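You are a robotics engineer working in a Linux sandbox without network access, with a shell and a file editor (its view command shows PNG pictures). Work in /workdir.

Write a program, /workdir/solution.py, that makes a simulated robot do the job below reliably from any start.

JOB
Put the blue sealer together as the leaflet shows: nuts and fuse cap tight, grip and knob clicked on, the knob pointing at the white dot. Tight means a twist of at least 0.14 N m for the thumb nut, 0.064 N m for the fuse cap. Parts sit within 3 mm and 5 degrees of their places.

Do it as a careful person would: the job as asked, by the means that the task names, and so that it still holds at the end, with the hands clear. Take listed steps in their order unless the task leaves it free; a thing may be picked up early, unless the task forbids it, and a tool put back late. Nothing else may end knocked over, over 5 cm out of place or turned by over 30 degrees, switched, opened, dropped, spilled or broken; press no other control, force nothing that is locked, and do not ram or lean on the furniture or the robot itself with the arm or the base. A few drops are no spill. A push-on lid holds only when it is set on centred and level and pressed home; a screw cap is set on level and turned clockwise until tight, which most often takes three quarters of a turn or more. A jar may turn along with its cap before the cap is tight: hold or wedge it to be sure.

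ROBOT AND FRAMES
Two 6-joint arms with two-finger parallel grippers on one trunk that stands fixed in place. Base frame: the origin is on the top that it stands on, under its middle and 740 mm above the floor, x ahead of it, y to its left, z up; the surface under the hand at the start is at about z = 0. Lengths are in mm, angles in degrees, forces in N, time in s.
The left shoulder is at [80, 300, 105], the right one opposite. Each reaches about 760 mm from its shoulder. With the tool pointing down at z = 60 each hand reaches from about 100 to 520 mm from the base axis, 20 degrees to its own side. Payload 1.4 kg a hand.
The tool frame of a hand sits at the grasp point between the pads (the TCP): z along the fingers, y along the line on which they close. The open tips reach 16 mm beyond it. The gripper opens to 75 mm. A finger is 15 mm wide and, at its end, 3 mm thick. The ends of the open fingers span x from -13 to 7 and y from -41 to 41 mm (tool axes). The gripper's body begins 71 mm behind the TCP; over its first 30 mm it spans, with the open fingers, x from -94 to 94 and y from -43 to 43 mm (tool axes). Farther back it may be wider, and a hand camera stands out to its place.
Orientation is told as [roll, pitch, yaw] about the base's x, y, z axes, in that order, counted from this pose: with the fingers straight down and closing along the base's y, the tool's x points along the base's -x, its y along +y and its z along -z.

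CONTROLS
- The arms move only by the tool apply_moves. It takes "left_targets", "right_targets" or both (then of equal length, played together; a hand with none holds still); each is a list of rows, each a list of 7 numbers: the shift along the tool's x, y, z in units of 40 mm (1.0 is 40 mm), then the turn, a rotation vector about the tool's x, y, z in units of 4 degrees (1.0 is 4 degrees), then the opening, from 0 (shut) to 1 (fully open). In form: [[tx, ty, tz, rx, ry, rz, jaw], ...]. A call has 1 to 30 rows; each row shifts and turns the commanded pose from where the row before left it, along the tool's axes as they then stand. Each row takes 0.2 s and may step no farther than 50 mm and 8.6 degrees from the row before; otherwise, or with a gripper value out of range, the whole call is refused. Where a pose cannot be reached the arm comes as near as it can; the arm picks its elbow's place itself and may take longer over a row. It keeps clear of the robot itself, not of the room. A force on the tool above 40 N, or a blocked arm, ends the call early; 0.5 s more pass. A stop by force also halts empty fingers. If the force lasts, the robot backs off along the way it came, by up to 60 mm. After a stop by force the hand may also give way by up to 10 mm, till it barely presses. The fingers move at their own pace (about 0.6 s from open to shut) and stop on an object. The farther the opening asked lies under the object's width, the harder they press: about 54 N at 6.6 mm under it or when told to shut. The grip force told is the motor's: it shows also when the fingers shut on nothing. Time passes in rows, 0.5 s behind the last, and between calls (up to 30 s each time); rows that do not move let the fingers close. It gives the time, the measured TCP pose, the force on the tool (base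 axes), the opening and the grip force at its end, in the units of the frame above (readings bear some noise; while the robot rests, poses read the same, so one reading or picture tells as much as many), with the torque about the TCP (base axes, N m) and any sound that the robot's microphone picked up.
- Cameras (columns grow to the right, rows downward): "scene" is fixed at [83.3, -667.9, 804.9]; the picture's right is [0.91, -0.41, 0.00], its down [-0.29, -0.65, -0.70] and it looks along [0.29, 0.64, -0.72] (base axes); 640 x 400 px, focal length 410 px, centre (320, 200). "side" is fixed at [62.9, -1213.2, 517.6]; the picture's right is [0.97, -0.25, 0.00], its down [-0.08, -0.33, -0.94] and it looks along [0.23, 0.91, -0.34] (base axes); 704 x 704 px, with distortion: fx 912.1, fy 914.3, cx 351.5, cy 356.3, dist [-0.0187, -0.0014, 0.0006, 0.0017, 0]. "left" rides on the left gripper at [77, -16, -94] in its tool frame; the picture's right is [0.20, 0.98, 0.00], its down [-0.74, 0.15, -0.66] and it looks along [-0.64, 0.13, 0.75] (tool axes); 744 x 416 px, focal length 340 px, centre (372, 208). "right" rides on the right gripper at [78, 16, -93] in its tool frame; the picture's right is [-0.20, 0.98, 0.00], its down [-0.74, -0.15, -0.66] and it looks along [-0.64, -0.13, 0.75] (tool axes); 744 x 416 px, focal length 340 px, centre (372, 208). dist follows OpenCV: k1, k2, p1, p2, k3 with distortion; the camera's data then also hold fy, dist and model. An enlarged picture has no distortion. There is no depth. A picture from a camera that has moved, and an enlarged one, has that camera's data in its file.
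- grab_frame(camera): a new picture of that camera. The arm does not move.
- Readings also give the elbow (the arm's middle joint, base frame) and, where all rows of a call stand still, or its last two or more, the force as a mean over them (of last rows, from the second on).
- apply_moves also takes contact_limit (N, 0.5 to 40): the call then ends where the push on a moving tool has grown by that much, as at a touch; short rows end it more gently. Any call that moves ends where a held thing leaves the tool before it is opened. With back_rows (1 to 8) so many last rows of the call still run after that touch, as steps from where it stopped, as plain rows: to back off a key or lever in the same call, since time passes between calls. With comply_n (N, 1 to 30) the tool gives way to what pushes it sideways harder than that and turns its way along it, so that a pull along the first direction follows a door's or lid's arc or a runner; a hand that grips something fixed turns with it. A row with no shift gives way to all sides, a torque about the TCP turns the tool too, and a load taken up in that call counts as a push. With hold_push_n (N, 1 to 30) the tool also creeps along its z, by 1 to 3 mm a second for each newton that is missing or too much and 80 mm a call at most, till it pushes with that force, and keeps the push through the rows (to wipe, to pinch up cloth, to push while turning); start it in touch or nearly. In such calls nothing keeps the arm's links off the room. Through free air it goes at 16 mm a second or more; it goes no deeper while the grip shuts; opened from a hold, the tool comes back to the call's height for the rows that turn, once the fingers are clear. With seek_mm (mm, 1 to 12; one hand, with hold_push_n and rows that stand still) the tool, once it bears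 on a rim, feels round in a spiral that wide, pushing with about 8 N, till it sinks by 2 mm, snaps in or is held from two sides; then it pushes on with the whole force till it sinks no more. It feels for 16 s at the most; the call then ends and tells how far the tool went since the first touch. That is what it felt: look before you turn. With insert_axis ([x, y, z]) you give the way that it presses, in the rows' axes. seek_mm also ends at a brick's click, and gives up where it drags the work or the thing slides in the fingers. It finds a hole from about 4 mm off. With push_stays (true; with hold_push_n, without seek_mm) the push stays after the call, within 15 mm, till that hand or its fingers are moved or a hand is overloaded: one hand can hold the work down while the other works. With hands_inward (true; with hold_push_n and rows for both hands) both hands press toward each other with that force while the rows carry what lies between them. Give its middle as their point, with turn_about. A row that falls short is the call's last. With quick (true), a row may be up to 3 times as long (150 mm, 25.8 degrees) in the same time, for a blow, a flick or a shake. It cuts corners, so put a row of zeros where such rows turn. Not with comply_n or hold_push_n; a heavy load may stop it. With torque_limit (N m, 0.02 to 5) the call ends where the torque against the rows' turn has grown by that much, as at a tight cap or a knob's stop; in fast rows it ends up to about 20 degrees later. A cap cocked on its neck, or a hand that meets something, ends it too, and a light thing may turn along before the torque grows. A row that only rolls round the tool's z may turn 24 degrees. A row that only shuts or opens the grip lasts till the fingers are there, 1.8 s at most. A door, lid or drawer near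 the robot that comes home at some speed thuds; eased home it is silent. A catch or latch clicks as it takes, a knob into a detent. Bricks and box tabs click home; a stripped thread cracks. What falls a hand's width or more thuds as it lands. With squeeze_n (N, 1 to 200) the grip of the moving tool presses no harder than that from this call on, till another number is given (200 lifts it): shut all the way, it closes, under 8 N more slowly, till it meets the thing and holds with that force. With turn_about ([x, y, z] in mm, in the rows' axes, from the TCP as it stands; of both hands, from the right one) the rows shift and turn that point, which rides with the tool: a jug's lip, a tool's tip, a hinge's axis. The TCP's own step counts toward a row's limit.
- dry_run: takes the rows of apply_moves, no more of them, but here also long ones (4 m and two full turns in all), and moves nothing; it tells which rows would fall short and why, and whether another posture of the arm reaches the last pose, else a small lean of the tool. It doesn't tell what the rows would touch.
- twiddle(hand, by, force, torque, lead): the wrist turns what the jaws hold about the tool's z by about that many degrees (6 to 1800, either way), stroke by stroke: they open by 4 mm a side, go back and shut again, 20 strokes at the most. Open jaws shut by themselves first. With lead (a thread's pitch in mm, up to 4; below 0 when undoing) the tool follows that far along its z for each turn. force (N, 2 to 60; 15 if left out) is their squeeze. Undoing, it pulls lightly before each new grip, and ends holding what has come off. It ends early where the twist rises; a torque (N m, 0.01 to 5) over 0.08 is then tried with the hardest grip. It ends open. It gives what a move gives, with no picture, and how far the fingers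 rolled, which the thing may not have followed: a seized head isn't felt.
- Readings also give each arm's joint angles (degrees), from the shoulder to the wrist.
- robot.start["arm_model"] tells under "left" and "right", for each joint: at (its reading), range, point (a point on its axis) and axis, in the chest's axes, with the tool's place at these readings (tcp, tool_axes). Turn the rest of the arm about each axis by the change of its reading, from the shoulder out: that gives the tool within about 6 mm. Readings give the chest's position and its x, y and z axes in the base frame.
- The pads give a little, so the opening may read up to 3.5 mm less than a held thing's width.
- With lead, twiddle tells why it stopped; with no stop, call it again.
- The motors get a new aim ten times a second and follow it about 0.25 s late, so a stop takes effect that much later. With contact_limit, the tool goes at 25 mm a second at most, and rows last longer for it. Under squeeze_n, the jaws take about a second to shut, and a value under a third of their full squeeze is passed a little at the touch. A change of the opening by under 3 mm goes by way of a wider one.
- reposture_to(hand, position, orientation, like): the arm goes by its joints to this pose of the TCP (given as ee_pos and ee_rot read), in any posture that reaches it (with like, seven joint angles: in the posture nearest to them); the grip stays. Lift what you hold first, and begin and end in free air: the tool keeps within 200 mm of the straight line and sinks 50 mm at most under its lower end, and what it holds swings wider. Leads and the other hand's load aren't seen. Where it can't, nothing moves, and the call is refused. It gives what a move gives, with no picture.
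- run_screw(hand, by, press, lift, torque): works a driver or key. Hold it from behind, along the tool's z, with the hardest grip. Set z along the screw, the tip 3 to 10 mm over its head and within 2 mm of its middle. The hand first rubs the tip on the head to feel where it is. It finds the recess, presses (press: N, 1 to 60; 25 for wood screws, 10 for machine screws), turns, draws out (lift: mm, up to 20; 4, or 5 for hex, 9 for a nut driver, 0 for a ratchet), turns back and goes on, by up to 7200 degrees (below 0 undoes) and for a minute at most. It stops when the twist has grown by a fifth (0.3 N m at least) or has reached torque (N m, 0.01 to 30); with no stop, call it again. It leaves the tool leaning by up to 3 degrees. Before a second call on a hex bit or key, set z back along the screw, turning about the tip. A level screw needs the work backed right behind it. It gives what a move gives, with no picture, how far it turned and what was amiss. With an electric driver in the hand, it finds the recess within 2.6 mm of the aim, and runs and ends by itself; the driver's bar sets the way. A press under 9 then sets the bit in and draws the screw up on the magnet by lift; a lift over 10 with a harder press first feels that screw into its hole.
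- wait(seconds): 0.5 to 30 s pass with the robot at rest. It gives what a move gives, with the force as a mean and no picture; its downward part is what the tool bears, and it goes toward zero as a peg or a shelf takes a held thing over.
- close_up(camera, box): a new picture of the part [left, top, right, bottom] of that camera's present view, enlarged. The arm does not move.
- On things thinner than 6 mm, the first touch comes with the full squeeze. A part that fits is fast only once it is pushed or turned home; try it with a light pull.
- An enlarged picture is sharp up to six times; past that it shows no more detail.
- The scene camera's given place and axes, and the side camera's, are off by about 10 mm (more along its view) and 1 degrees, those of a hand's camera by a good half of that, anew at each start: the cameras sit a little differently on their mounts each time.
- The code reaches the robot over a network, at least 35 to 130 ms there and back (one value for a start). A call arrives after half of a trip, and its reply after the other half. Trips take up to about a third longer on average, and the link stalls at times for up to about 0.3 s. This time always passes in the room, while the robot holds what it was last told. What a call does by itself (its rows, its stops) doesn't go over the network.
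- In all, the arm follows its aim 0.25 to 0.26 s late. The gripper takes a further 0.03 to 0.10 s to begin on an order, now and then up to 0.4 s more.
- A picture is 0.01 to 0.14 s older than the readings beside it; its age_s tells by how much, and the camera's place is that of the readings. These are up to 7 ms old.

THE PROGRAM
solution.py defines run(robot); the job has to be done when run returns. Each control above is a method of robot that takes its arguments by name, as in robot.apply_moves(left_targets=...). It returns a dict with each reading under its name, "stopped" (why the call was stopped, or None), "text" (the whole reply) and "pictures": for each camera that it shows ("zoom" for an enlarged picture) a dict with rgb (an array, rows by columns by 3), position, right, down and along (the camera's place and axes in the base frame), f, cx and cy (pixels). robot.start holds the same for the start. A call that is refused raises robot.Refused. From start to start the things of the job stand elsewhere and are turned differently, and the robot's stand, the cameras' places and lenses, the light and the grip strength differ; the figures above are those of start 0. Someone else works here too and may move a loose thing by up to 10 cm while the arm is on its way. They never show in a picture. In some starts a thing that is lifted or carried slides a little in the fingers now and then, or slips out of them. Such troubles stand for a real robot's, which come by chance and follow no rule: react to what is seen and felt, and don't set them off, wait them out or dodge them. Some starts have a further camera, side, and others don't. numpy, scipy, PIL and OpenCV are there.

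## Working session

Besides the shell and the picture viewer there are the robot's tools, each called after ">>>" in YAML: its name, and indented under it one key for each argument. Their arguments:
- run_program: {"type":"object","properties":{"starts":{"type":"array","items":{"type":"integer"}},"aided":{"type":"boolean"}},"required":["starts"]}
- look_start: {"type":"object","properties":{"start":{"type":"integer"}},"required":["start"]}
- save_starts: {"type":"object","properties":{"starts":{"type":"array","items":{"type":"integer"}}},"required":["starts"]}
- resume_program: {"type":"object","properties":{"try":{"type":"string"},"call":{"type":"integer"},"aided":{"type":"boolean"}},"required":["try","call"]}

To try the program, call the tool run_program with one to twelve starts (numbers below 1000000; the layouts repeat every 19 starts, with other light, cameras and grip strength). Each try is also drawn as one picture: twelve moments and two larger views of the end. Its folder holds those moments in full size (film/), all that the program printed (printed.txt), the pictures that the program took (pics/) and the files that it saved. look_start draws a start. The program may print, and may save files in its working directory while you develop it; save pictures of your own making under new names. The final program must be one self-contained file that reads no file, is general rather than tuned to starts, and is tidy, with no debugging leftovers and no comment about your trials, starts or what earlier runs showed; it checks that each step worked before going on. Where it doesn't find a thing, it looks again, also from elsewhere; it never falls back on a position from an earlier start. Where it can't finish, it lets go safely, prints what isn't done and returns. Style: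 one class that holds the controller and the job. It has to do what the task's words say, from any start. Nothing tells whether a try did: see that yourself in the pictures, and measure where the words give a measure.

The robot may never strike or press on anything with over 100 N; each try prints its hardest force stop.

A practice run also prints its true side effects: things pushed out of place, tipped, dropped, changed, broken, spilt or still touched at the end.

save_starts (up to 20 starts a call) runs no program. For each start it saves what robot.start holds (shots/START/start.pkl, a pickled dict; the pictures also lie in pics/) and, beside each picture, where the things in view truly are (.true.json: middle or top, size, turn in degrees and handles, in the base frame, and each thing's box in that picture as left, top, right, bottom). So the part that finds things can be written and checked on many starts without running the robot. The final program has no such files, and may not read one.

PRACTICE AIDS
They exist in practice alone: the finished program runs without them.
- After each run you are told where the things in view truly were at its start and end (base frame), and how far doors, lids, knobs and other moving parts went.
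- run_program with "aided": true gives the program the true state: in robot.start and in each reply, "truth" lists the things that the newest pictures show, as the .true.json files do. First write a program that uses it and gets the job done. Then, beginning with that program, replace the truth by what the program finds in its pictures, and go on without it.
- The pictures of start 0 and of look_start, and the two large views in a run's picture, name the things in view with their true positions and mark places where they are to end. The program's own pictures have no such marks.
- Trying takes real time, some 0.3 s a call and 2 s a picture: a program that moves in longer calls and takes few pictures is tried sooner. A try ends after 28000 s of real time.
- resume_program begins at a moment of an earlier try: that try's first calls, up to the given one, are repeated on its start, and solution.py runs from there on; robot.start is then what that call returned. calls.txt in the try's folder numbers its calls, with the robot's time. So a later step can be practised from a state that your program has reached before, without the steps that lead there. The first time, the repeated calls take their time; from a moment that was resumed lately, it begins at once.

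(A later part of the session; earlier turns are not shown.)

```bash
cd /workdir; wc -l src/*.py; ls dev; cat src/d_job.py
```

```text
   172 src/a_geometry.py
   348 src/b_vision.py
   214 src/c_models.py
   497 src/d_job.py
   210 src/e_find.py
   126 src/f_plan.py
   337 src/g_handle.py
   302 src/h_fit.py
  2206 total
__pycache__
a.py
acq.py
armerr.py
armerr2.py
armerr7.pkl
base5.pkl
base7.pkl
be.pkl
be.py
build.py
c1.py
c2.py
c3.py
c4.py
cache
cal.pkl
cal_base.py
cal_base2.py
cal_base3.py
cal_base4.py
cal_finger.py
cal_parts.py
calib.py
cams5.pkl
d1.py
d2.py
drops.py
ds.py
e1.py
ed.py
f1.py
f2.py
fake.py
fr.py
g.py
harness.py
j1.py
k1.py
k2.py
k3.py
k4.py
kin.py
lf.py
lib.py
lk.py
lv.py
mk.sh
mkcache.py
mkseq.py
mkset.py
models.py
n.py
o.py
o2.py
p1.py
p2.py
pp.py
q.py
r.py
rob.py
room.pkl
sb.py
seq.pkl
set.pkl
sight.pkl
sq.py
src_020
src_021
src_022
sv.py
t.py
t1.py
t2.py
t3.py
t4.py
t5.py
top.py
tri.py
tri2.py
u.py
util.py
v.py
vis.py
w.py
wl.py
x1.py
x10.py
x11.py
x2.py
x3.py
x4.py
x5.py
x6.py
x7.py
x8.py
x9.py

# ---------------------------------------------------------------- the job

FULL_OPENING = 75.0
ROW_MM, ROW_DEGREES = 42.0, 7.5
SAFE_HEIGHT = 65.0  # above whatever may lie unseen on the table
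PARKED = np.array([0, -40, 18, -14, 0, 0.0])
FRICTION = np.array([0.25, 0.52, 0.46, 0.37, 0.35, 0.34])  # how far each joint trails its command
RUN_UP = np.array([0.75, 0.9, 0.9, -0.9, -0.8, 0.8])  # the way from just above a posture into it


class Setback(Exception):
    """A step did not work out and has to be tried anew."""


@dataclass(eq=False)
class Part:
    """A part that is not yet in its place: where it lies, or how it is held, or where it was lost."""
    kind: SimpleNamespace
    pose: np.ndarray = None
    in_hand: np.ndarray = None
    grasp: int = None
    lost_at: np.ndarray = None
    fallen: bool = False
    clicked: bool = False
    pushes: int = 0

    def middle(self):
        return self.lost_at if self.pose is None else apply(self.pose, self.kind.middle)[0]

    def lose(self, fallen=True):
        self.lost_at, self.pose, self.in_hand, self.fallen = self.middle(), None, None, self.fallen or fallen

    def caught_at(self, opening):
        width = self.kind.widths[self.grasp]
        return opening > max(width - 4.5, 1)


class SealerAssembly:
    """Drives both arms through the assembly."""

    def __init__(self, robot):
        self.robot, self.reply = robot, robot.start
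        self.random = np.random.default_rng(1)
        self.read = {hand: read_tool(self.reply, hand) for hand in SIDES}
        self.aim, self.aimless = dict(self.read), set(SIDES)
        self.jaw = dict.fromkeys(SIDES, FULL_OPENING)
        self.roots, self.offsets = dict(ROOTS), {hand: np.zeros(6) for hand in SIDES}
        self.sag, self.arrivals = {hand: np.zeros(6) for hand in SIDES}, dict.fromkeys(SIDES, 0)
        self.told_mount = {hand: inverse(self.read[hand]) @ read_camera(robot.start["pictures"][hand]) for hand in SIDES}
        self.mount = dict(self.told_mount)
        self.grey = {hand: np.median(hue_of(LOGS[robot.start["pictures"][hand]["rgb"]]), (0, 1)) for hand in SIDES}
        self.load = dict.fromkeys(SIDES)
        self.base, self.base_lost, self.sealer, self.fixtures = None, False, list(BASE), []
        self.parts = [Part(kind) for kind, _ in STEPS]
        self.first_mount, self.survey_views, self.first_places, self.setbacks = None, [], [], 0
        self.mistakes, self.refused = [], {hand: [] for hand in SIDES}
        self.limits = np.array([(-200, -390, 90), (570, 390, 800)], float)

    def note(self, *words):
        pass

    # -------- state

    def joints(self, hand):
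        """The true joint angles, worked out from the tool's pose, which is told more finely than they are."""
        return joints_for(ROOTS[hand], self.read[hand]) + self.offsets[hand]

    def tool(self, hand):
        return tool_at(self.roots[hand], self.joints(hand))

    def opening(self, hand):
        return self.reply[hand + "_grip_width"]

    def call(self, control, **arguments):
        try:
            reply = getattr(self.robot, control)(**arguments)
        except self.robot.Refused as refusal:
            raise Setback(f"{control} was refused: {refusal}") from refusal
        if "left_ee_pos" in reply:
            self.reply, self.read = reply, {hand: read_tool(reply, hand) for hand in SIDES}
        for part in self.parts[:1]:
            part.clicked |= part.kind.clicks and "snap" in str(reply.get("heard"))
        return reply

    def check_loads(self):
        """Takes note of a load that has slipped out of the fingers."""
        for hand, part in self.load.items():
            if part is not None and not part.caught_at(self.opening(hand)):
                part.pose, self.load[hand] = self.tool(hand) @ part.in_hand, None
                part.lose()
                raise Setback(f"the {part.kind.name} slipped out of the {hand} hand")

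    # -------- what is in the way

    def things(self, without=()):
        """The bodies and pose of everything that stands in the room."""
        loose = [(part.kind.bodies, part.pose) for part in self.parts if part.pose is not None and part not in without]
        bench = [] if self.base is None else [(self.sealer, self.base), (NEXT_PLACE, shift(470, self.base[1, 3] - 440) @ LEANING)]
        return [(STAND, SAME)] + self.fixtures + loose + bench

    def gaps(self, middles, radii, without=(), floor=True):
        """How far balls stay from the things, the walls and the table; beyond 30 mm, only roughly."""
        gaps = np.minimum(middles - self.limits[0], self.limits[1] - middles)[..., :2 + floor].min(-1) - radii
        radii = np.broadcast_to(radii, gaps.shape)
        for bodies, pose in self.things(without):
            corners = corners_of(bodies)
            near = length(middles - apply(pose, corners.mean(0))) - radii < length(corners - corners.mean(0)).max() + 30
            gaps[near] = np.minimum(gaps[near], distance_to(bodies, apply(inverse(pose), middles[near])) - radii[near])
        return gaps

    def clearance(self, hand, joints, opening, load=(), without=(), other=None, aloof=0):
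        """How far the arm, in each of the given postures, stays from everything. The robot itself keeps it well
        away from its trunk and shoulders, and it is to stay `aloof` from the other arm."""
        joints, rival = np.atleast_2d(joints), OTHER[hand]
        middles, radii = arm_balls(hand, self.roots[hand], joints, opening, load)
        upper_arm, wrist, body = len(LINK_BALLS[1]), sum(map(len, LINK_BALLS.values())), len(radii) - len(load)
        gaps = self.gaps(middles[:, upper_arm:], radii[upper_arm:], without).min(1)
        gaps = np.minimum(gaps, self.limits[1, Y] - middles[:, upper_arm - 1:upper_arm + 1, Y].max(1) - radii[upper_arm - 1] - 22)
        for bodies, some, margin in ((STAND, np.s_[upper_arm:body], 26), (STAND[:1], np.s_[wrist:body], 44)):
            gaps = np.minimum(gaps, (distance_to(bodies, middles[:, some]) - radii[some]).min(1) - margin)
        for i in range(upper_arm + 4):
            gaps = np.minimum(gaps, (length(middles[:, wrist:] - middles[:, i:i + 1]) - radii[wrist:] - radii[i]).min(1) - 18 * (i < upper_arm))
        others = arm_balls(rival, self.roots[rival], self.joints(rival) if other is None else other, self.opening(rival),
                           () if self.load[rival] in without else self.load_balls(rival))
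        return np.minimum(gaps, apart(middles, radii, *others) - aloof)

    def height(self, hand, joints, load=()):
        """How far above the table a hand and its load stay."""
        middles, radii = arm_balls(hand, self.roots[hand], joints, self.jaw[hand], load)
        return (middles[..., Z] - radii).min(-1)

    def leeway(self, hand, joints):
        """How many degrees a posture keeps from the ends of the joints' travel, or from having the wrist over the shoulder."""
        read = joints - self.offsets[hand]
        shoulder, elbow, wrist = np.moveaxis(np.radians(read[..., 1:4].cumsum(-1)), -1, 0)
        out = 20 + 264 * np.sin(shoulder) + 245 * np.cos(elbow) + 60 * np.sin(elbow) - 74 * np.sin(wrist)
        return np.min([np.minimum(read - LOWEST, HIGHEST - read).min(-1), joints[..., 2] - LOWEST[2], (out - 45) / 5], 0)

    def load_balls(self, hand):
        part = self.load[hand]
        return () if part is None else np.c_[apply(part.in_hand, part.kind.balls[:, :3]), part.kind.balls[:, 3]]

    # -------- moving

    def play(self, hand, poses, **options):
        """Commands the tool through poses (as the robot reads them), in rows as long as may be."""
        path, stretch = [self.aim[hand]], 3 if options.get("quick") else 1
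        for pose in poses:
            step = step_between(path[-1], pose)
            count = int(max(length(step[:3]) / (ROW_MM + 6), length(step[3:]) / (ROW_DEGREES + 0.8)) / stretch) + 1
            path += list(path[-1] @ nudge(np.outer(np.arange(1, count + 1) / count, step)))
        for first in range(0, len(path) - 1, 30):
            some = np.array(path[first:first + 31])
            rows = np.c_[step_between(some[:-1], some[1:]) / [40, 40, 40, 4, 4, 4], np.full(len(some) - 1, self.jaw[hand] / FULL_OPENING)]
            reply = self.call("apply_moves", **{hand + "_targets": rows.tolist()}, **options)
            short = any("out of reach" in key for key in reply)
            self.aim[hand] = some[-1]
            if reply["stopped"] or short:
                self.aim[hand] = self.read[hand]
                self.aimless.add(hand)
            self.check_loads()
            if short and length(step_between(self.aim[hand], path[-1])) > 15:
                self.refused[hand] += [self.joints(hand), joints_for(ROOTS[hand], path[-1]) + self.offsets[hand]]
                return "out of reach"
            if reply["stopped"] and "left the tool" in reply["stopped"] and self.load[hand] is None:
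                return self.play(hand, path[-1:], **options)
            if reply["stopped"]:
                return reply["stopped"]
        return None

    def route(self, hand, goal):
        """Postures that lead to the goal, on a low arch or by way of another, as clear of things as its ends allow."""
        start, load, root = self.joints(hand), self.load_balls(hand), self.roots[hand]
        opening = max(self.opening(hand), self.jaw[hand])
        ends = self.clearance(hand, np.array([start, goal]), opening, load)
        margin = np.minimum(ends[0] - 2 + np.arange(33), ends[1] - 2 + np.arange(33)[::-1])
        leeway = np.linspace(*self.leeway(hand, np.array([start, goal])), 33).clip(None, 3) - 0.5
        arch = shift(z=np.outer([0, 15, 30, 50, 75, 110], np.interp(np.arange(33), [0, 6, 26, 32], [0, 1, 1, 0])))
        arches = joints_for(root, arch @ tool_at(root, np.linspace(start, goal, 33)))
        wildness = np.linspace(0, 1, 300)[:, None] ** 0.75
        vias = (start + goal) / 2 + wildness * (self.random.normal(size=(300, 6)) * [30, 45, 45, 40, 30, 30] - [0, 25, 5, -10, 0, 0])
        vias = vias.clip(LOWEST + 8, HIGHEST - 8)
        floor = np.linspace(*self.height(hand, np.array([start, goal]), load), 33).clip(None, SAFE_HEIGHT) - 3

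        def paths(needed):
            yield from arches[(abs(np.diff(arches, axis=1)).max((1, 2)) < 20) & (self.random.random(6) > self.setbacks / 10)]
            for via in vias[self.clearance(hand, vias, opening, load) >= needed[16]]:
                yield np.vstack([np.linspace(start, via, 17)[:-1], np.linspace(via, goal, 17)])

        for needed in (np.minimum(margin, 15), np.minimum(margin, 6)):
            for path in paths(needed):
                if (self.leeway(hand, path) >= leeway).all() and (self.height(hand, path, load) >= floor).all() and all(
                        (self.clearance(hand, path[some], opening, load) >= needed[some]).all() for some in (np.s_[4::4], np.s_[1:])):
                    return path
        return self.detour(hand, np.array([start, goal]), opening, load)

    def detour(self, hand, ends, opening, load):
        """A way into or out of a narrow place, from trees of postures that grow from both its ends till they meet."""
        def room(path):
            return np.c_[self.clearance(hand, path, opening, load), self.leeway(hand, path), self.height(hand, path, load)]

        least, trees = room(ends) - [2, 0.5, 3], [[end[None]] for end in ends]
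        for count in range(300):
            target = (ends[count % 2] + PARKED) / 2 + self.random.normal(size=6) * 25
            for tree in (trees[count % 2], trees[1 - count % 2]):
                path = min(tree, key=lambda path: length(path[-1] - target))
                leg = np.linspace(path[-1], target, int(abs(target - path[-1]).max() / 2) + 2)[1:]
                needed = (least + abs(leg[:, None] - ends).max(2, keepdims=True) * [0.3, 0.1, 1]).min(1).clip(None, [8, 2.5, SAFE_HEIGHT - 3])
                tree.append(np.vstack([path, leg[:np.append((room(leg) >= needed).all(1), False).argmin()]]))
                target = tree[-1][-1]
            if np.array_equal(trees[0][-1][-1], trees[1][-1][-1]):
                return np.vstack([trees[0][-1], trees[1][-1][-2::-1]])
        raise Setback("there is no free way")

    def take_aim(self, hand):
        """Aims an arm anew at where it is: after a stop, its commanded pose is known only roughly."""
        position, orientation, like = (self.reply[hand + key] for key in ("_ee_pos", "_ee_rot", "_joint angles"))
        aim = read_tool(self.reply, hand)
        with suppress(Setback):
            if not self.call("reposture_to", hand=hand, position=position, orientation=orientation, like=like)["stopped"]:
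                self.aim[hand] = aim
                self.aimless.remove(hand)

    def go(self, hand, goal):
        """Moves through free air to a posture."""
        if hand in self.aimless:
            self.take_aim(hand)
        path = self.route(hand, goal)
        fine = np.vstack([np.linspace(a, b, 6)[1:] for a, b in zip(path, path[1:])])
        poses = tool_at(ROOTS[hand], fine - self.offsets[hand])
        steps = step_between(poses[:-1], poses[1:])
        effort = np.cumsum(np.maximum(length(steps[:, :3]) / ROW_MM, length(steps[:, 3:]) / ROW_DEGREES))
        marks = np.searchsorted(effort, np.linspace(0, effort[-1], int(effort[-1]) + 2)[1:-1])
        stopped = self.play(hand, [*poses[marks + 1], poses[-1]])
        self.sag[hand], self.arrivals[hand] = np.zeros(6), 0
        if stopped:
            raise Setback(f"the {hand} arm was stopped: {stopped}")

    def posture(self, hand, tool):
        """The posture for a pose of the tool, which is leaned outward if it has to be to get there."""
        x, y, _ = place_of(inverse(self.roots[hand]) @ tool)
        radial = shift(*place_of(tool)) @ turn(Z, np.degrees(np.arctan2(y, x)))
        joints = joints_for(self.roots[hand], radial @ turn(Y, -np.arange(0, 40, 0.5)) @ inverse(radial) @ tool)
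        within = self.leeway(hand, joints) > 1.5
        if not within.any():
            raise Setback("a pose is out of reach")
        return joints[within.argmax()]
< truncated lines 356-364 >
...nd(posture + self.sag[hand] + FRICTION * heading - self.offsets[hand])
        return self.play(hand, tool_at(ROOTS[hand], np.clip(aims, LOWEST, HIGHEST)), **options)

    def steer(self, hand, postures, **options):
        stopped = self.lead(hand, postures, **options)
        if stopped:
            raise Setback(f"the {hand} arm was stopped: {stopped}")

    def glide(self, hand, *tools, pace=4.0):
        """Moves the tool on straight lines through poses, by `pace` mm or degrees a row."""
        path = [self.tool(hand)]
        for tool in tools:
            step = step_between(path[-1], tool)
            count = int(max(length(step[:3]), length(step[3:])) / pace) + 1
            path += list(path[-1] @ nudge(np.outer(np.arange(1, count + 1) / count, step)))
        self.steer(hand, [self.posture(hand, tool) for tool in path[1:]])

    def arrive(self, hand, tool, within, points=((0, 0, 0),)):
        """Brings the tool to a pose near by, so that some points of it come within a distance of their places.
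        The joints stick and have backlash, so they always come up to their angles from the same side."""
        goal = self.posture(hand, tool)
        places = apply(tool_at(self.roots[hand], goal), points)
        for attempt in range(6):
            self.steer(hand, goal - np.outer([1, 1, 2 / 3, 1 / 3, 0], RUN_UP))
            self.arrivals[hand] += 1
            self.sag[hand] += (goal - self.joints(hand)) / min(self.arrivals[hand], 3)
            miss = length((apply(self.tool(hand), points) - places) * [1, 1, 0.5]).max()
            self.note("arrive", attempt, miss, self.sag[hand].copy())
            if miss < within * (1 + attempt / 8):
                break

    def grip(self, hand, opening, **options):
        self.jaw[hand] = min(opening, FULL_OPENING)
        self.play(hand, [self.aim[hand]], **options)

    # -------- looking

    def blockers(self, hand, tool, opening):
        """What may block the sight of a hand's camera: its own fingers first, then the arms."""
        other = links(self.roots[OTHER[hand]], self.joints(OTHER[hand]))
        own = links(self.roots[hand], joints_for(self.roots[hand], tool))
        return ([(hand_bodies(opening), tool, 1.0), (LINK_BODIES[1], own[1], 0), (hand_bodies(self.opening(OTHER[hand])), other[6], 2.0)]
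                + [(bodies, other[link], 0) for link, bodies in LINK_BODIES.items()])

    def look(self, hand, at=None):
        """A new picture from a hand's camera, enlarged round the given points."""
        if at is None:
            picture = self.call("grab_frame", camera=hand)["pictures"][hand]
        else:
            whole = make_view(self.robot.start["pictures"][hand], self.tool(hand) @ self.mount[hand])
            pixels = project(whole, at).clip(0, whole.size)
            half = whole.size / 2 * np.clip((np.ptp(pixels, axis=0) / whole.size).max(), 0.25, 1)
            middle = ((pixels.min(0) + pixels.max(0)) / 2).clip(half, whole.size - half)
            picture = self.call("close_up", camera=hand, box=[round(x) for x in (*middle - half, *middle + half)])["pictures"]["zoom"]
        self.read[hand] = read_camera(picture) @ inverse(self.told_mount[hand])
        tool = self.tool(hand)
        view = make_view(picture, tool @ self.mount[hand], self.blockers(hand, tool, self.opening(hand)), self.grey[hand])
        view.hand, view.read = hand, self.joints(hand) - self.offsets[hand]
        return view

    def park(self, hand):
        if abs(self.joints(hand) - PARKED).max() > 8:
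            self.go(hand, PARKED)

    def nearest(self, place):
        return min(SIDES, key=lambda hand: abs(length(place - place_of(self.roots[hand])) - 280))

    def vantage(self, hand, points, distance, worth=None, unlike=(), crossing=()):
        """A posture from which a hand's camera sees the points well, from above or `crossing` some directions,
        and how well it sees each. Postures far from those in `unlike` are preferred."""
        across = len(crossing) > 0
        count = 5000 if across else 2500
        worth = np.ones(len(points)) if worth is None else worth
        lens = make_view(self.robot.start["pictures"][hand], self.mount[hand], [(hand_bodies(self.jaw[hand]), SAME, 4.0)])
        pixels = grid(np.arange(4, lens.size[0], 8), np.arange(4, lens.size[1], 8))
        rays = np.c_[(pixels - lens.centre) / lens.focal, np.ones(len(pixels))]
        free = np.pad(in_sight(lens, apply(lens.camera, 400 * rays)).reshape(lens.size // 8), 1)
        aims = points[self.random.choice(len(points), count, p=worth / worth.sum())]
        azimuth = np.degrees(np.arctan2(aims[:, 1] - 300 * SIDES[hand], aims[:, 0] - 60))
        pitch, lean, roll, right, down, far = self.random.uniform(
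            (-60, -45 - 20 * across, -112, -0.5, -0.5, distance[0]), (15, 45 + 20 * across, 112, 0.5, -0.1, distance[1]), (count, 6)).T
        tools = turn(Z, azimuth) @ turn(Y, pitch) @ turn(X, lean) @ turn(Z, roll) @ DOWN
        sights = unit(np.c_[right, down, np.ones(count)]) * far[:, None]
        tools = shift(*(aims - apply(tools @ lens.camera, sights[:, None])[:, 0]).T) @ tools
        joints = joints_for(self.roots[hand], tools)
        reached = (self.leeway(hand, joints) > 7) & (tools[:, Z, 3] > SAFE_HEIGHT + 25)
        joints, cameras = joints[reached], tools[reached] @ lens.camera
        local = apply(inverse(cameras), points)
        u, v = np.moveaxis(((local[..., :2] / local[..., 2:].clip(1) * lens.focal + lens.centre) // 8 + 1).clip(0, np.array(free.shape) - 1).astype(int), -1, 0)
        steep = (cameras[:, None, 2, 3] - points[:, 2]) / length(local)
        angle = (steep - 0.4) / 0.4
        if across:
            angle = (1 - (unit(place_of(cameras)[:, None] - points) @ np.transpose(crossing)) ** 2).prod(-1)
            angle *= np.interp(steep, [0.15, 0.35, 0.6, 0.9], [0, 1, 1, 0.5])
        quality = free[u, v] * angle.clip(0, 1) * (np.mean(distance) / length(local)).clip(0, 1) ** (2 - across)
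        liking = 1 - abs(joints - self.joints(hand)).max(1) / 900
        if len(unlike):
            liking = np.min([length((joints - other) * [1, 1, 1, 1, 1, 0.5]).clip(0, 70) for other in unlike], 0)
        ranked = np.argsort(-(quality @ worth) * liking)[:700]
        ranked = ranked[self.clearance(hand, joints[ranked], self.jaw[hand], self.load_balls(hand), aloof=30) > 18][:40 if across else 10]
        if not len(ranked):
            raise Setback("there is no place to look from")
        arms = self.blockers(hand, self.tool(hand), self.jaw[hand])[2:] + [(*thing, 0) for thing in self.things(self.parts)]
        for i in ranked:
            lens.camera = cameras[i]
            lens.blockers = arms + [(LINK_BODIES[1], links(self.roots[hand], joints[i])[1], 0)]
            quality[i] *= in_sight(lens, points + UP)
        best = max(ranked, key=lambda i: quality[i] @ worth * liking[i])
        return joints[best], quality[best]

    # -------- calibration

    def calibrate_mount(self, hand):
        """Finds where a hand's camera sits from the way it sees the fingers."""
        fingers = hand_bodies(self.opening(hand))
        tips = [(x, y, z) for x, z in ((0, 28), (0, -25)) for y in (-52, 52)]
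        views = [self.look(hand), self.look(hand, apply(self.tool(hand), tips))]
        for view in views:
            view.camera, view.blockers = self.mount[hand], []
        shifts = grid(*[np.arange(-18, 18.1, 1.5)] * 3, [0], [0], [0])
        tool, score = fit(views, fingers, SAME, (6, 6, 6, 0.35, 0.35, 0.35), 10, search(views[:1], fingers, SAME, shifts, 2.5)[0])
        if score < 0.4:
            raise Setback("the fingers were not made out")
        self.mount[hand] = inverse(tool) @ self.mount[hand]

    def locate_base(self, view):
        """The base's pose in a picture, wherever it stands, or None."""
        slack = (40, 40, 40, 6, 6, 6)

        def merit(pose):
            return likeness(view, self.sealer, pose) * (abs(pose[2, 3] - BASE_HEIGHT) < 45 and pose[2, 2] > 0.98)

        if self.base is not None:
            pose = fit([view], self.sealer, self.base, slack, 8)[0]
            if merit(pose) > 0.5:
                return pose
        blueness = LOGS[cv2.blur(view.rgb, (7, 7))] @ TINTS["blue"]
        blue = cv2.morphologyEx(np.uint8(blueness - np.median(blueness) > 0.5), cv2.MORPH_CLOSE, np.ones((11, 11)))
        thickness = cv2.distanceTransform(blue, cv2.DIST_L2, 3)
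        middle = on_level(view, np.array(np.unravel_index(thickness.argmax(), thickness.shape)[::-1]), 35)
        pixel = view.focal / length(middle - place_of(view.camera))
        guesses = shift(*middle[:2], BASE_HEIGHT) @ turn(Z, np.arange(0, 360, 7.5)) @ shift(-15, 30)
        coarse = [search([view], BASE[:2], guess, steps_round(guess, view, spaced(64, 8), spaced(30, 30), along=spaced(104, 8)), 5 * pixel, 60)
                  for guess in guesses]
        found = []
        for guess, _ in sorted(coarse, key=lambda result: -result[1])[:6]:
            for bodies, size in ((BASE[:2], 4), (self.sealer, 3), (self.sealer, 1.5)):
                steps = steps_round(guess, view, spaced(2 * size, size), spaced(6 * size, 3 * size), spaced(size, size), spaced(size, size / 2))
                guess = search([view], bodies, guess, steps, 0.8 * size * pixel)[0]
            found.append(fit([view], self.sealer, guess, slack, 10)[0])
        pose = max(found, key=merit)
        self.note("base", merit(pose))
        return pose if merit(pose) > 0.45 else None

    def calibrate_arms(self, poses, sightings, views):
        """Finds the errors of the arms, and the poses of things on the table, that explain the sightings best.
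        A sighting is a view, the number of a thing, some points of it and the pose in which the camera saw it."""
        spread = np.r_[1, 1, 1, 3, 2, 3, 0.5, 0.3, 0.5, 0.35, 0.35, 0.35, 15, 6, 4, 0.7, 0.7, 0.01]
        hands, reads, things, marks, seen = map(np.array, zip(*[
            (view.hand, view.read, thing, mark, apply(pose, mark)[0]) for view, thing, points, pose in sightings for mark in points]))
        first = {hand: joints_for(ROOTS[hand], read_tool(self.robot.start, hand)) for hand in SIDES}

        def adopt(values):
            for hand, (offsets, mount, root) in zip(SIDES, (values[:36].reshape(2, 18) * spread).reshape(2, 3, 6)):
                self.offsets[hand], self.mount[hand] = offsets, nudge(mount) @ self.first_mount[hand]
                self.roots[hand] = ROOTS[hand] @ nudge(root)
            x, y, yaw = values[36:].reshape(-1, 3).T * 50
            return shift(*(place_of(poses) + np.c_[x, y, 0 * x]).T) @ turn(Z, yaw) @ shift(*-place_of(poses).T) @ poses

        def misfit(values):
            points, misfits = apply(adopt(values)[things], marks[:, None]), [values]
            for hand in SIDES:
                mine = hands == hand
                tools = tool_at(self.roots[hand], np.vstack([first[hand], reads[mine]]) + self.offsets[hand])
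                expected = apply(inverse(tools[1:] @ self.mount[hand]), points[mine])[:, 0]
                misfits += [(place_of(tools[0]) - self.robot.start[hand + "_ee_pos"]) / 4,
                            ((unit(expected) - unit(seen[mine])) * length(seen[mine])[:, None]).ravel()]
            return np.concatenate(misfits)

        solution = least_squares(misfit, np.zeros(36 + 3 * len(poses)), loss="soft_l1", f_scale=2, max_nfev=25)
        poses = adopt(solution.x)
        self.note("misfit", len(sightings), np.sqrt(np.mean(solution.fun[len(solution.x):] ** 2)), np.median(abs(solution.fun[len(solution.x):])))
        for view in views:
            tool = tool_at(self.roots[view.hand], view.read + self.offsets[view.hand])
            view.camera, view.blockers[0] = tool @ self.mount[view.hand], (hand_bodies(FULL_OPENING), tool, 1.5)
        return poses

    def calibrate(self):
        """Finds the base and looks at it from several postures of each arm."""
        for hand in SIDES:
            self.play(hand, [shift(z=25) @ self.aim[hand]])
            self.park(hand)
            self.calibrate_mount(hand)
        self.first_mount, sightings, views = dict(self.mount), [], self.survey_views
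        table = grid(np.arange(250, 500, 40), np.arange(-300, 420, 40), [BASE_HEIGHT])
        unseen = np.ones(len(table))
        for hand in SIDES:
            tried = []
            while sum(view.hand == hand for view, *_ in sightings) < 4:
                if len(tried) > 12:
                    raise Setback("the base was not found")
                if self.base is None:
                    joints, quality = self.vantage(hand, table, (300, 450), unseen)
                    unseen *= 1 - 0.7 * quality
                else:
                    joints, _ = self.vantage(hand, apply(self.base, BASE_TOP), (180, 400), unlike=tried)
                tried.append(joints)
                self.go(hand, joints)
                views.append(self.look(hand))
                pose = self.locate_base(views[-1])
                if pose is not None:
                    sightings.append((views[-1], 0, marks_of(BASE), inverse(views[-1].camera) @ pose))
                    self.base, = self.calibrate_arms(levelled(pose, BASE_HEIGHT)[None], sightings, views)
            self.park(hand)

    def relocate_base(self):
        """Looks for the base anew, for it may have been moved."""
        hand = self.nearest(place_of(self.base))
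        self.park(OTHER[hand])
        self.go(hand, self.vantage(hand, apply(self.base, BASE_TOP), (280, 420))[0])
        pose = self.locate_base(self.look(hand))
        if pose is None:
            raise Setback("the base was not found")
        self.base, self.base_lost = levelled(pose, BASE_HEIGHT), False

    def recalibrate(self, views):
        """Calibrates the arms anew, with all things that have been found as landmarks."""
        parts = [part for part in self.parts if part.pose is not None and part.kind.name not in (PIN.name, FUSE.name)]
        things = [(BASE, self.base), *self.fixtures, *((part.kind.bodies, part.pose) for part in parts)]
        sightings = []
        for number, ((bodies, pose), part) in enumerate(zip(things, [None] * (len(things) - len(parts)) + parts)):
            slack = (10, 10, 10, 2, 2, 2) if part is None else (5, 5, 1, 0.3, 0.3, 2)
            for view in best_views(self.screened(views, [part], bodies), bodies, pose, 16 if part is None else 5):
                guess = search([view], bodies, pose, steps_round(pose, view, spaced(9, 1.5)), 1.3)[0]
                guess = fit([view], bodies, guess, slack, 5)[0]
                if likeness(view, bodies, guess) > 0.5:
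                    sightings.append((view, number, marks_of(bodies), inverse(view.camera) @ guess))
        self.base, *poses = self.calibrate_arms(np.array([pose for _, pose in things]), sightings, views)
        self.fixtures = [(bodies, poses.pop(0)) for bodies, _ in self.fixtures]
        for part in parts:
            part.pose = poses.pop(0)
```

```bash
cd /workdir; cat src/f_plan.py; cat dev/p1.py
```

```text
    # -------- planning

    def toil(self, hand, tools, lift):
        """How hard it is for a hand to be at each of some poses and to lift from there."""
        steep = -tools[..., 2, 2] > 0.57
        toil, tools = np.full(steep.shape, np.inf), tools[steep]
        joints = joints_for(self.roots[hand], tools)
        leeway = np.min([self.leeway(hand, joints), self.leeway(hand, joints_for(self.roots[hand], shift(*lift) @ tools))]
                        + [abs(joints - posture).max(1) - 8 for posture in self.refused[hand]], 0)
        tilt = np.degrees(np.arccos(-tools[:, 2, 2].clip(-1, 1)))
        toil[steep] = np.where(leeway > 4, (tilt / 25) ** 2 + (1 - leeway / 20).clip(0) ** 2 + (joints[:, 5] / 150) ** 2, np.inf)
        return toil

    def rate(self, hand, tools, extra, openings, lifts, part):
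        """The costs of some poses of the tool, if the hand keeps clear of all but a part after each of the lifts.
        Only the most promising are worked out. After setbacks chance has a say, so that other ways are tried."""
        toil = self.toil(hand, tools, lifts[-1]) + extra + self.random.random(tools.shape[:-2]) * min(self.setbacks / 2, 2)
        costs, ranked = np.full(toil.shape, np.inf), np.argsort(toil, axis=None)[:np.isfinite(toil).sum()]
        for first in range(0, len(ranked), 400):
            some = np.unravel_index(ranked[first:first + 400], toil.shape)
            clear = np.min([self.clearance(hand, joints_for(self.roots[hand], shift(*lift) @ tools[some]),
                                           np.broadcast_to(openings, toil.shape)[some], (), [part], PARKED) for lift in lifts], 0)
            costs[some] = toil[some] + np.where(clear > 0.3, 2 / clear.clip(1), np.inf)
            if np.isfinite(costs).sum() > 100:
                break
        return costs

    def options(self, hand, part, pose, lifts, room, extra=0.0):
        """For each grasp, the cost at the best of a part's like poses, with `room` beside the part, and that pose."""
        kind = part.kind
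        poses = pose @ kind.turns
        costs = self.rate(hand, poses[:, None] @ kind.grasps, kind.awkward / 2 + extra, kind.widths + 2 * room, lifts, part)
        return costs.min(0), poses[costs.argmin(0)]

    def taking(self, hand, part, pose):
        return self.options(hand, part, pose, np.outer([0, 20], UP), 4)

    def fitting(self, hand, part, goal):
        """The options at a part's goal. The hand's camera has to see the base there, so it should not face away from it."""
        kind, tools = part.kind, (goal @ part.kind.turns)[:, None] @ part.kind.grasps
        blind = ((tools[..., :3, X] * (BASE_TOP.mean(0) - place_of(tools))).sum(-1) / 90).clip(0)
        lifts = np.outer([kind.drop, kind.entry + 8], self.base[:3, :3] @ kind.way)
        return self.options(hand, part, self.base @ goal, lifts, 2, np.where(kind.rough, np.inf, blind))

    def resting_places(self, part, rest):
        """Poses on the table where a part may be set down, well clear of all else."""
        kind, middle = part.kind, 0.6 * self.base[1, 3]
        x, y, yaw = self.random.uniform((130, middle - 300, 0), (480, middle + 300, 360), (700, 3)).T
        poses = shift(x, y) @ turn(Z, yaw) @ rest
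        gaps = self.gaps(apply(poses, kind.balls[:, :3]), kind.balls[:, 3], [part], floor=False).min(1)
        return poses[(gaps > 22) & (y > self.base[1, 3] - 330)][:200]

    def meeting(self, hand, part, grasp, other):
        """A low posture in which a hand holds a part by one grasp so that the other hand can take it by another."""
        kind, poses = part.kind, shift(*self.random.uniform((170, -220, 70), (450, 220, 240), (12000, 3)).T)
        poses[:, :3, :3] = Rotation.from_quat(self.random.normal(size=(len(poses), 4))).as_matrix()
        postures = {who: np.array([joints_for(self.roots[who], poses @ tool @ shift(z=-back)) for back in (0, 55)])
                    for who, tool in ((hand, grasp), (OTHER[hand], other))}
        leeway = np.min([self.leeway(who, joints).min(0) for who, joints in postures.items()], 0)
        over_base = self.gaps(place_of(poses) * [1, 1, 0], 0, self.parts, floor=False) < 60
        load = np.c_[apply(inverse(grasp), kind.balls[:, :3]), kind.balls[:, 3]]
        for i in np.argsort(np.where(leeway > 10, poses[:, Z, 3] - 3 * leeway.clip(0, 25) + 50 * over_base, np.inf))[:min(60, (leeway > 10).sum())]:
            arms = [arm_balls(who, self.roots[who], joints[:1, i], kind.width + 10) for who, joints in postures.items()]
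            if apart(*arms[0], arms[1][0][0], arms[1][1])[0] > -1 and all(
                    self.clearance(who, joints[:, i], FULL_OPENING, load if who == hand else (), [part], PARKED).min() > 18
                    for who, joints in postures.items()):
                return postures[hand][0, i]
        return None

    def handover(self, hand, part, costs, onward):
        """The best way for a hand to take a part and pass it to the other, given what each grasp costs either."""
        kind, pairs = part.kind, []
        turned, second = grid(range(len(kind.turns)), np.flatnonzero(np.isfinite(onward))).astype(int).T
        others = kind.turns[turned] @ kind.grasps[second]
        middles, radii = hand_balls(OTHER[hand], kind.widths[second] + 12)
        for first in np.argsort(costs)[:min(16, np.isfinite(costs).sum())]:
            mine, sizes = hand_balls(hand, kind.widths[first] + 8)
            room = apart(apply(others, middles), radii, apply(kind.squared[first], mine), sizes)
            total = costs[first] + onward[second] + np.where(room > 0.5, 8 / room.clip(1), np.inf)
            pairs += [(total[i], first, i) for i in np.argsort(total)[:3] if np.isfinite(total[i])]
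        for cost, first, i in sorted(pairs)[:12]:
            posture = self.meeting(hand, part, kind.squared[first], others[i])
            if posture is not None:
                return SimpleNamespace(cost=cost, grasp=first, posture=posture, turned=kind.turns[turned[i]], second=second[i])
        return None

    def plan(self, parts, goal):
        """Which of some like parts to take next, with which hand and grasp, and where to put it: at its goal or,
        where a new grasp does better, on the table or into the other hand. None if there is no way."""
        kind, plans = parts[0].kind, []
        fits = {hand: self.fitting(hand, parts[0], goal) for hand in SIDES}
        takes = {(part, hand): self.taking(hand, part, part.pose) for part in parts for hand in SIDES}
        toppled = [part for part in parts if part.pose[Z, Z] < 0.7 and kind is not PIN]
        unsure = toppled if kind is KNOB else []

        def consider(puts, extra, final):
            for (part, hand), (costs, poses) in takes.items():
                total = costs + puts[hand][0] + (np.inf if final and part in unsure else extra)
                best = total.argmin()
                plans.append(SimpleNamespace(cost=total[best], risk=costs[best], part=part, hand=hand, grasp=best, start=poses[best],
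                                             end=puts[hand][1][best], final=final, passing=None))

        def roughly(hand, costs):
            best = np.argsort(costs)[:40]
            tools = (places[:, None] @ kind.turns[::2 - kind.long])[:, :, None] @ kind.grasps[best]
            return (self.toil(hand, tools, 20 * UP) + costs[best]).min((1, 2))

        consider(fits, 0, True)
        if min(plan.cost for plan in plans) > 4 and kind is not FUSE:
            places = self.resting_places(parts[0], kind.rests[0])
            there = np.min([roughly(hand, costs) for (_, hand), (costs, _) in takes.items()], 0)
            onward = np.min([roughly(hand, fits[hand][0]) for hand in SIDES], 0)
            for place in places[np.argsort(there + onward.clip(0, 20))[:5]]:
                puts = {hand: self.taking(hand, parts[0], place) for hand in SIDES}
                consider(puts, 1.5 + min(20, *((puts[hand][0] + fits[hand][0]).min() for hand in SIDES)), False)
        for (part, hand), (costs, poses) in takes.items():
            if min(plan.cost for plan in plans) > costs.min() + 9 and (part in toppled or kind is FUSE):
                onward, ends = fits[OTHER[hand]]
                spare = np.where(kind.rough | (kind is FUSE), np.inf, 6 + kind.awkward + 3 * (1 + kind.grasps[:, Z, Z]))
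                passing = self.handover(hand, part, costs, spare if part in unsure else np.minimum(onward, spare))
                if passing is not None:
                    plans.append(SimpleNamespace(
                        cost=passing.cost + 6, risk=costs[passing.grasp], part=part, hand=hand, grasp=passing.grasp, start=poses[passing.grasp],
                        end=ends[passing.second], final=np.isfinite(onward[passing.second]) and part not in unsure, passing=passing))
        return min((plan for plan in plans if np.isfinite(plan.cost)), key=lambda plan: plan.cost, default=None)
from u import *
def ideal(i):
    D=start(i)
    class R: start=D
    s=SealerAssembly(R);s.base=true_base(i);T=truth(i);by=s.base[1,3]
    s.limits=np.array([(-200,-600,0),(700,by+385,800.)])
    s.fixtures=[(LEAFLET,shift(510,by-10)@LEANING)]
    s.joints=lambda h:PARKED
    for p in s.parts:
        ts=[t for t in T if t['name']==p.kind.name]
        if not ts: continue
        t=ts[0];T.remove(t);k=p.kind;p.pose=shift(*t['centre'][:2])@turn(Z,t['yaw']+(90 if k is PIN else 0))@(shift(-18) if k is PIN else SAME)@k.rests[0]
        if k is PIN: p.pose=shift(z=t['centre'][2]-7)@p.pose
        if k is ELEMENT: s.fixtures.append((BOARD,levelled(p.pose,0)@shift(0,-35)@turn(Z,0)));p.pose=shift(z=14)@p.pose
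    room=pickle.load(open("room.pkl","rb"))
    if i in room: l,w,b=room[i];s.fixtures=[(LEAFLET,l),(BOARD,b)];s.limits[1,1]=w
    b=s.board
    next(p for p in s.parts if p.kind is FUSE).pose=b@shift(-60,-30,8)
    return s
if __name__=='__main__':
  for i in map(int,sys.argv[1:]):
    s=ideal(i);out=[];t0=time.time()
    for kind,goal in STEPS:
        txt=kind.name.split()[-1]+':'
        for n in range(3):
            p=s.plan([p for p in s.parts if p.kind is kind],goal)
            if p is None: txt+='FAIL';break
            tool=p.start@kind.grasps[p.grasp]
            txt+=f"{p.hand[0]}{np.degrees(np.arccos(-tool[2,2].clip(-1,1))):.0f}/{p.cost:.0f}{'(%.1f)'%p.risk if p.risk>3.4 else ''}{'H' if p.passing else ''}{'r' if kind.rough[p.grasp] else ''} "
            if p.final: break
            p.part.pose=p.end
        if kind.twist:
            try:
                h,t=s.strokes(s.base@goal@shift(z=kind.high[2]-3.5),kind.width);txt+=f"S{len(t)}/{np.degrees(np.arccos(-t[:,2,2].clip(-1,1))).max():.0f}"
            except Setback: txt+='NOSTROKE'
        s.parts.remove(p.part if p else [q for q in s.parts if q.kind is kind][0]);s.sealer=s.sealer+placed(kind.bodies,goal);out.append(txt.strip())
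    print(i,round(time.time()-t0),' '.join(out))
```

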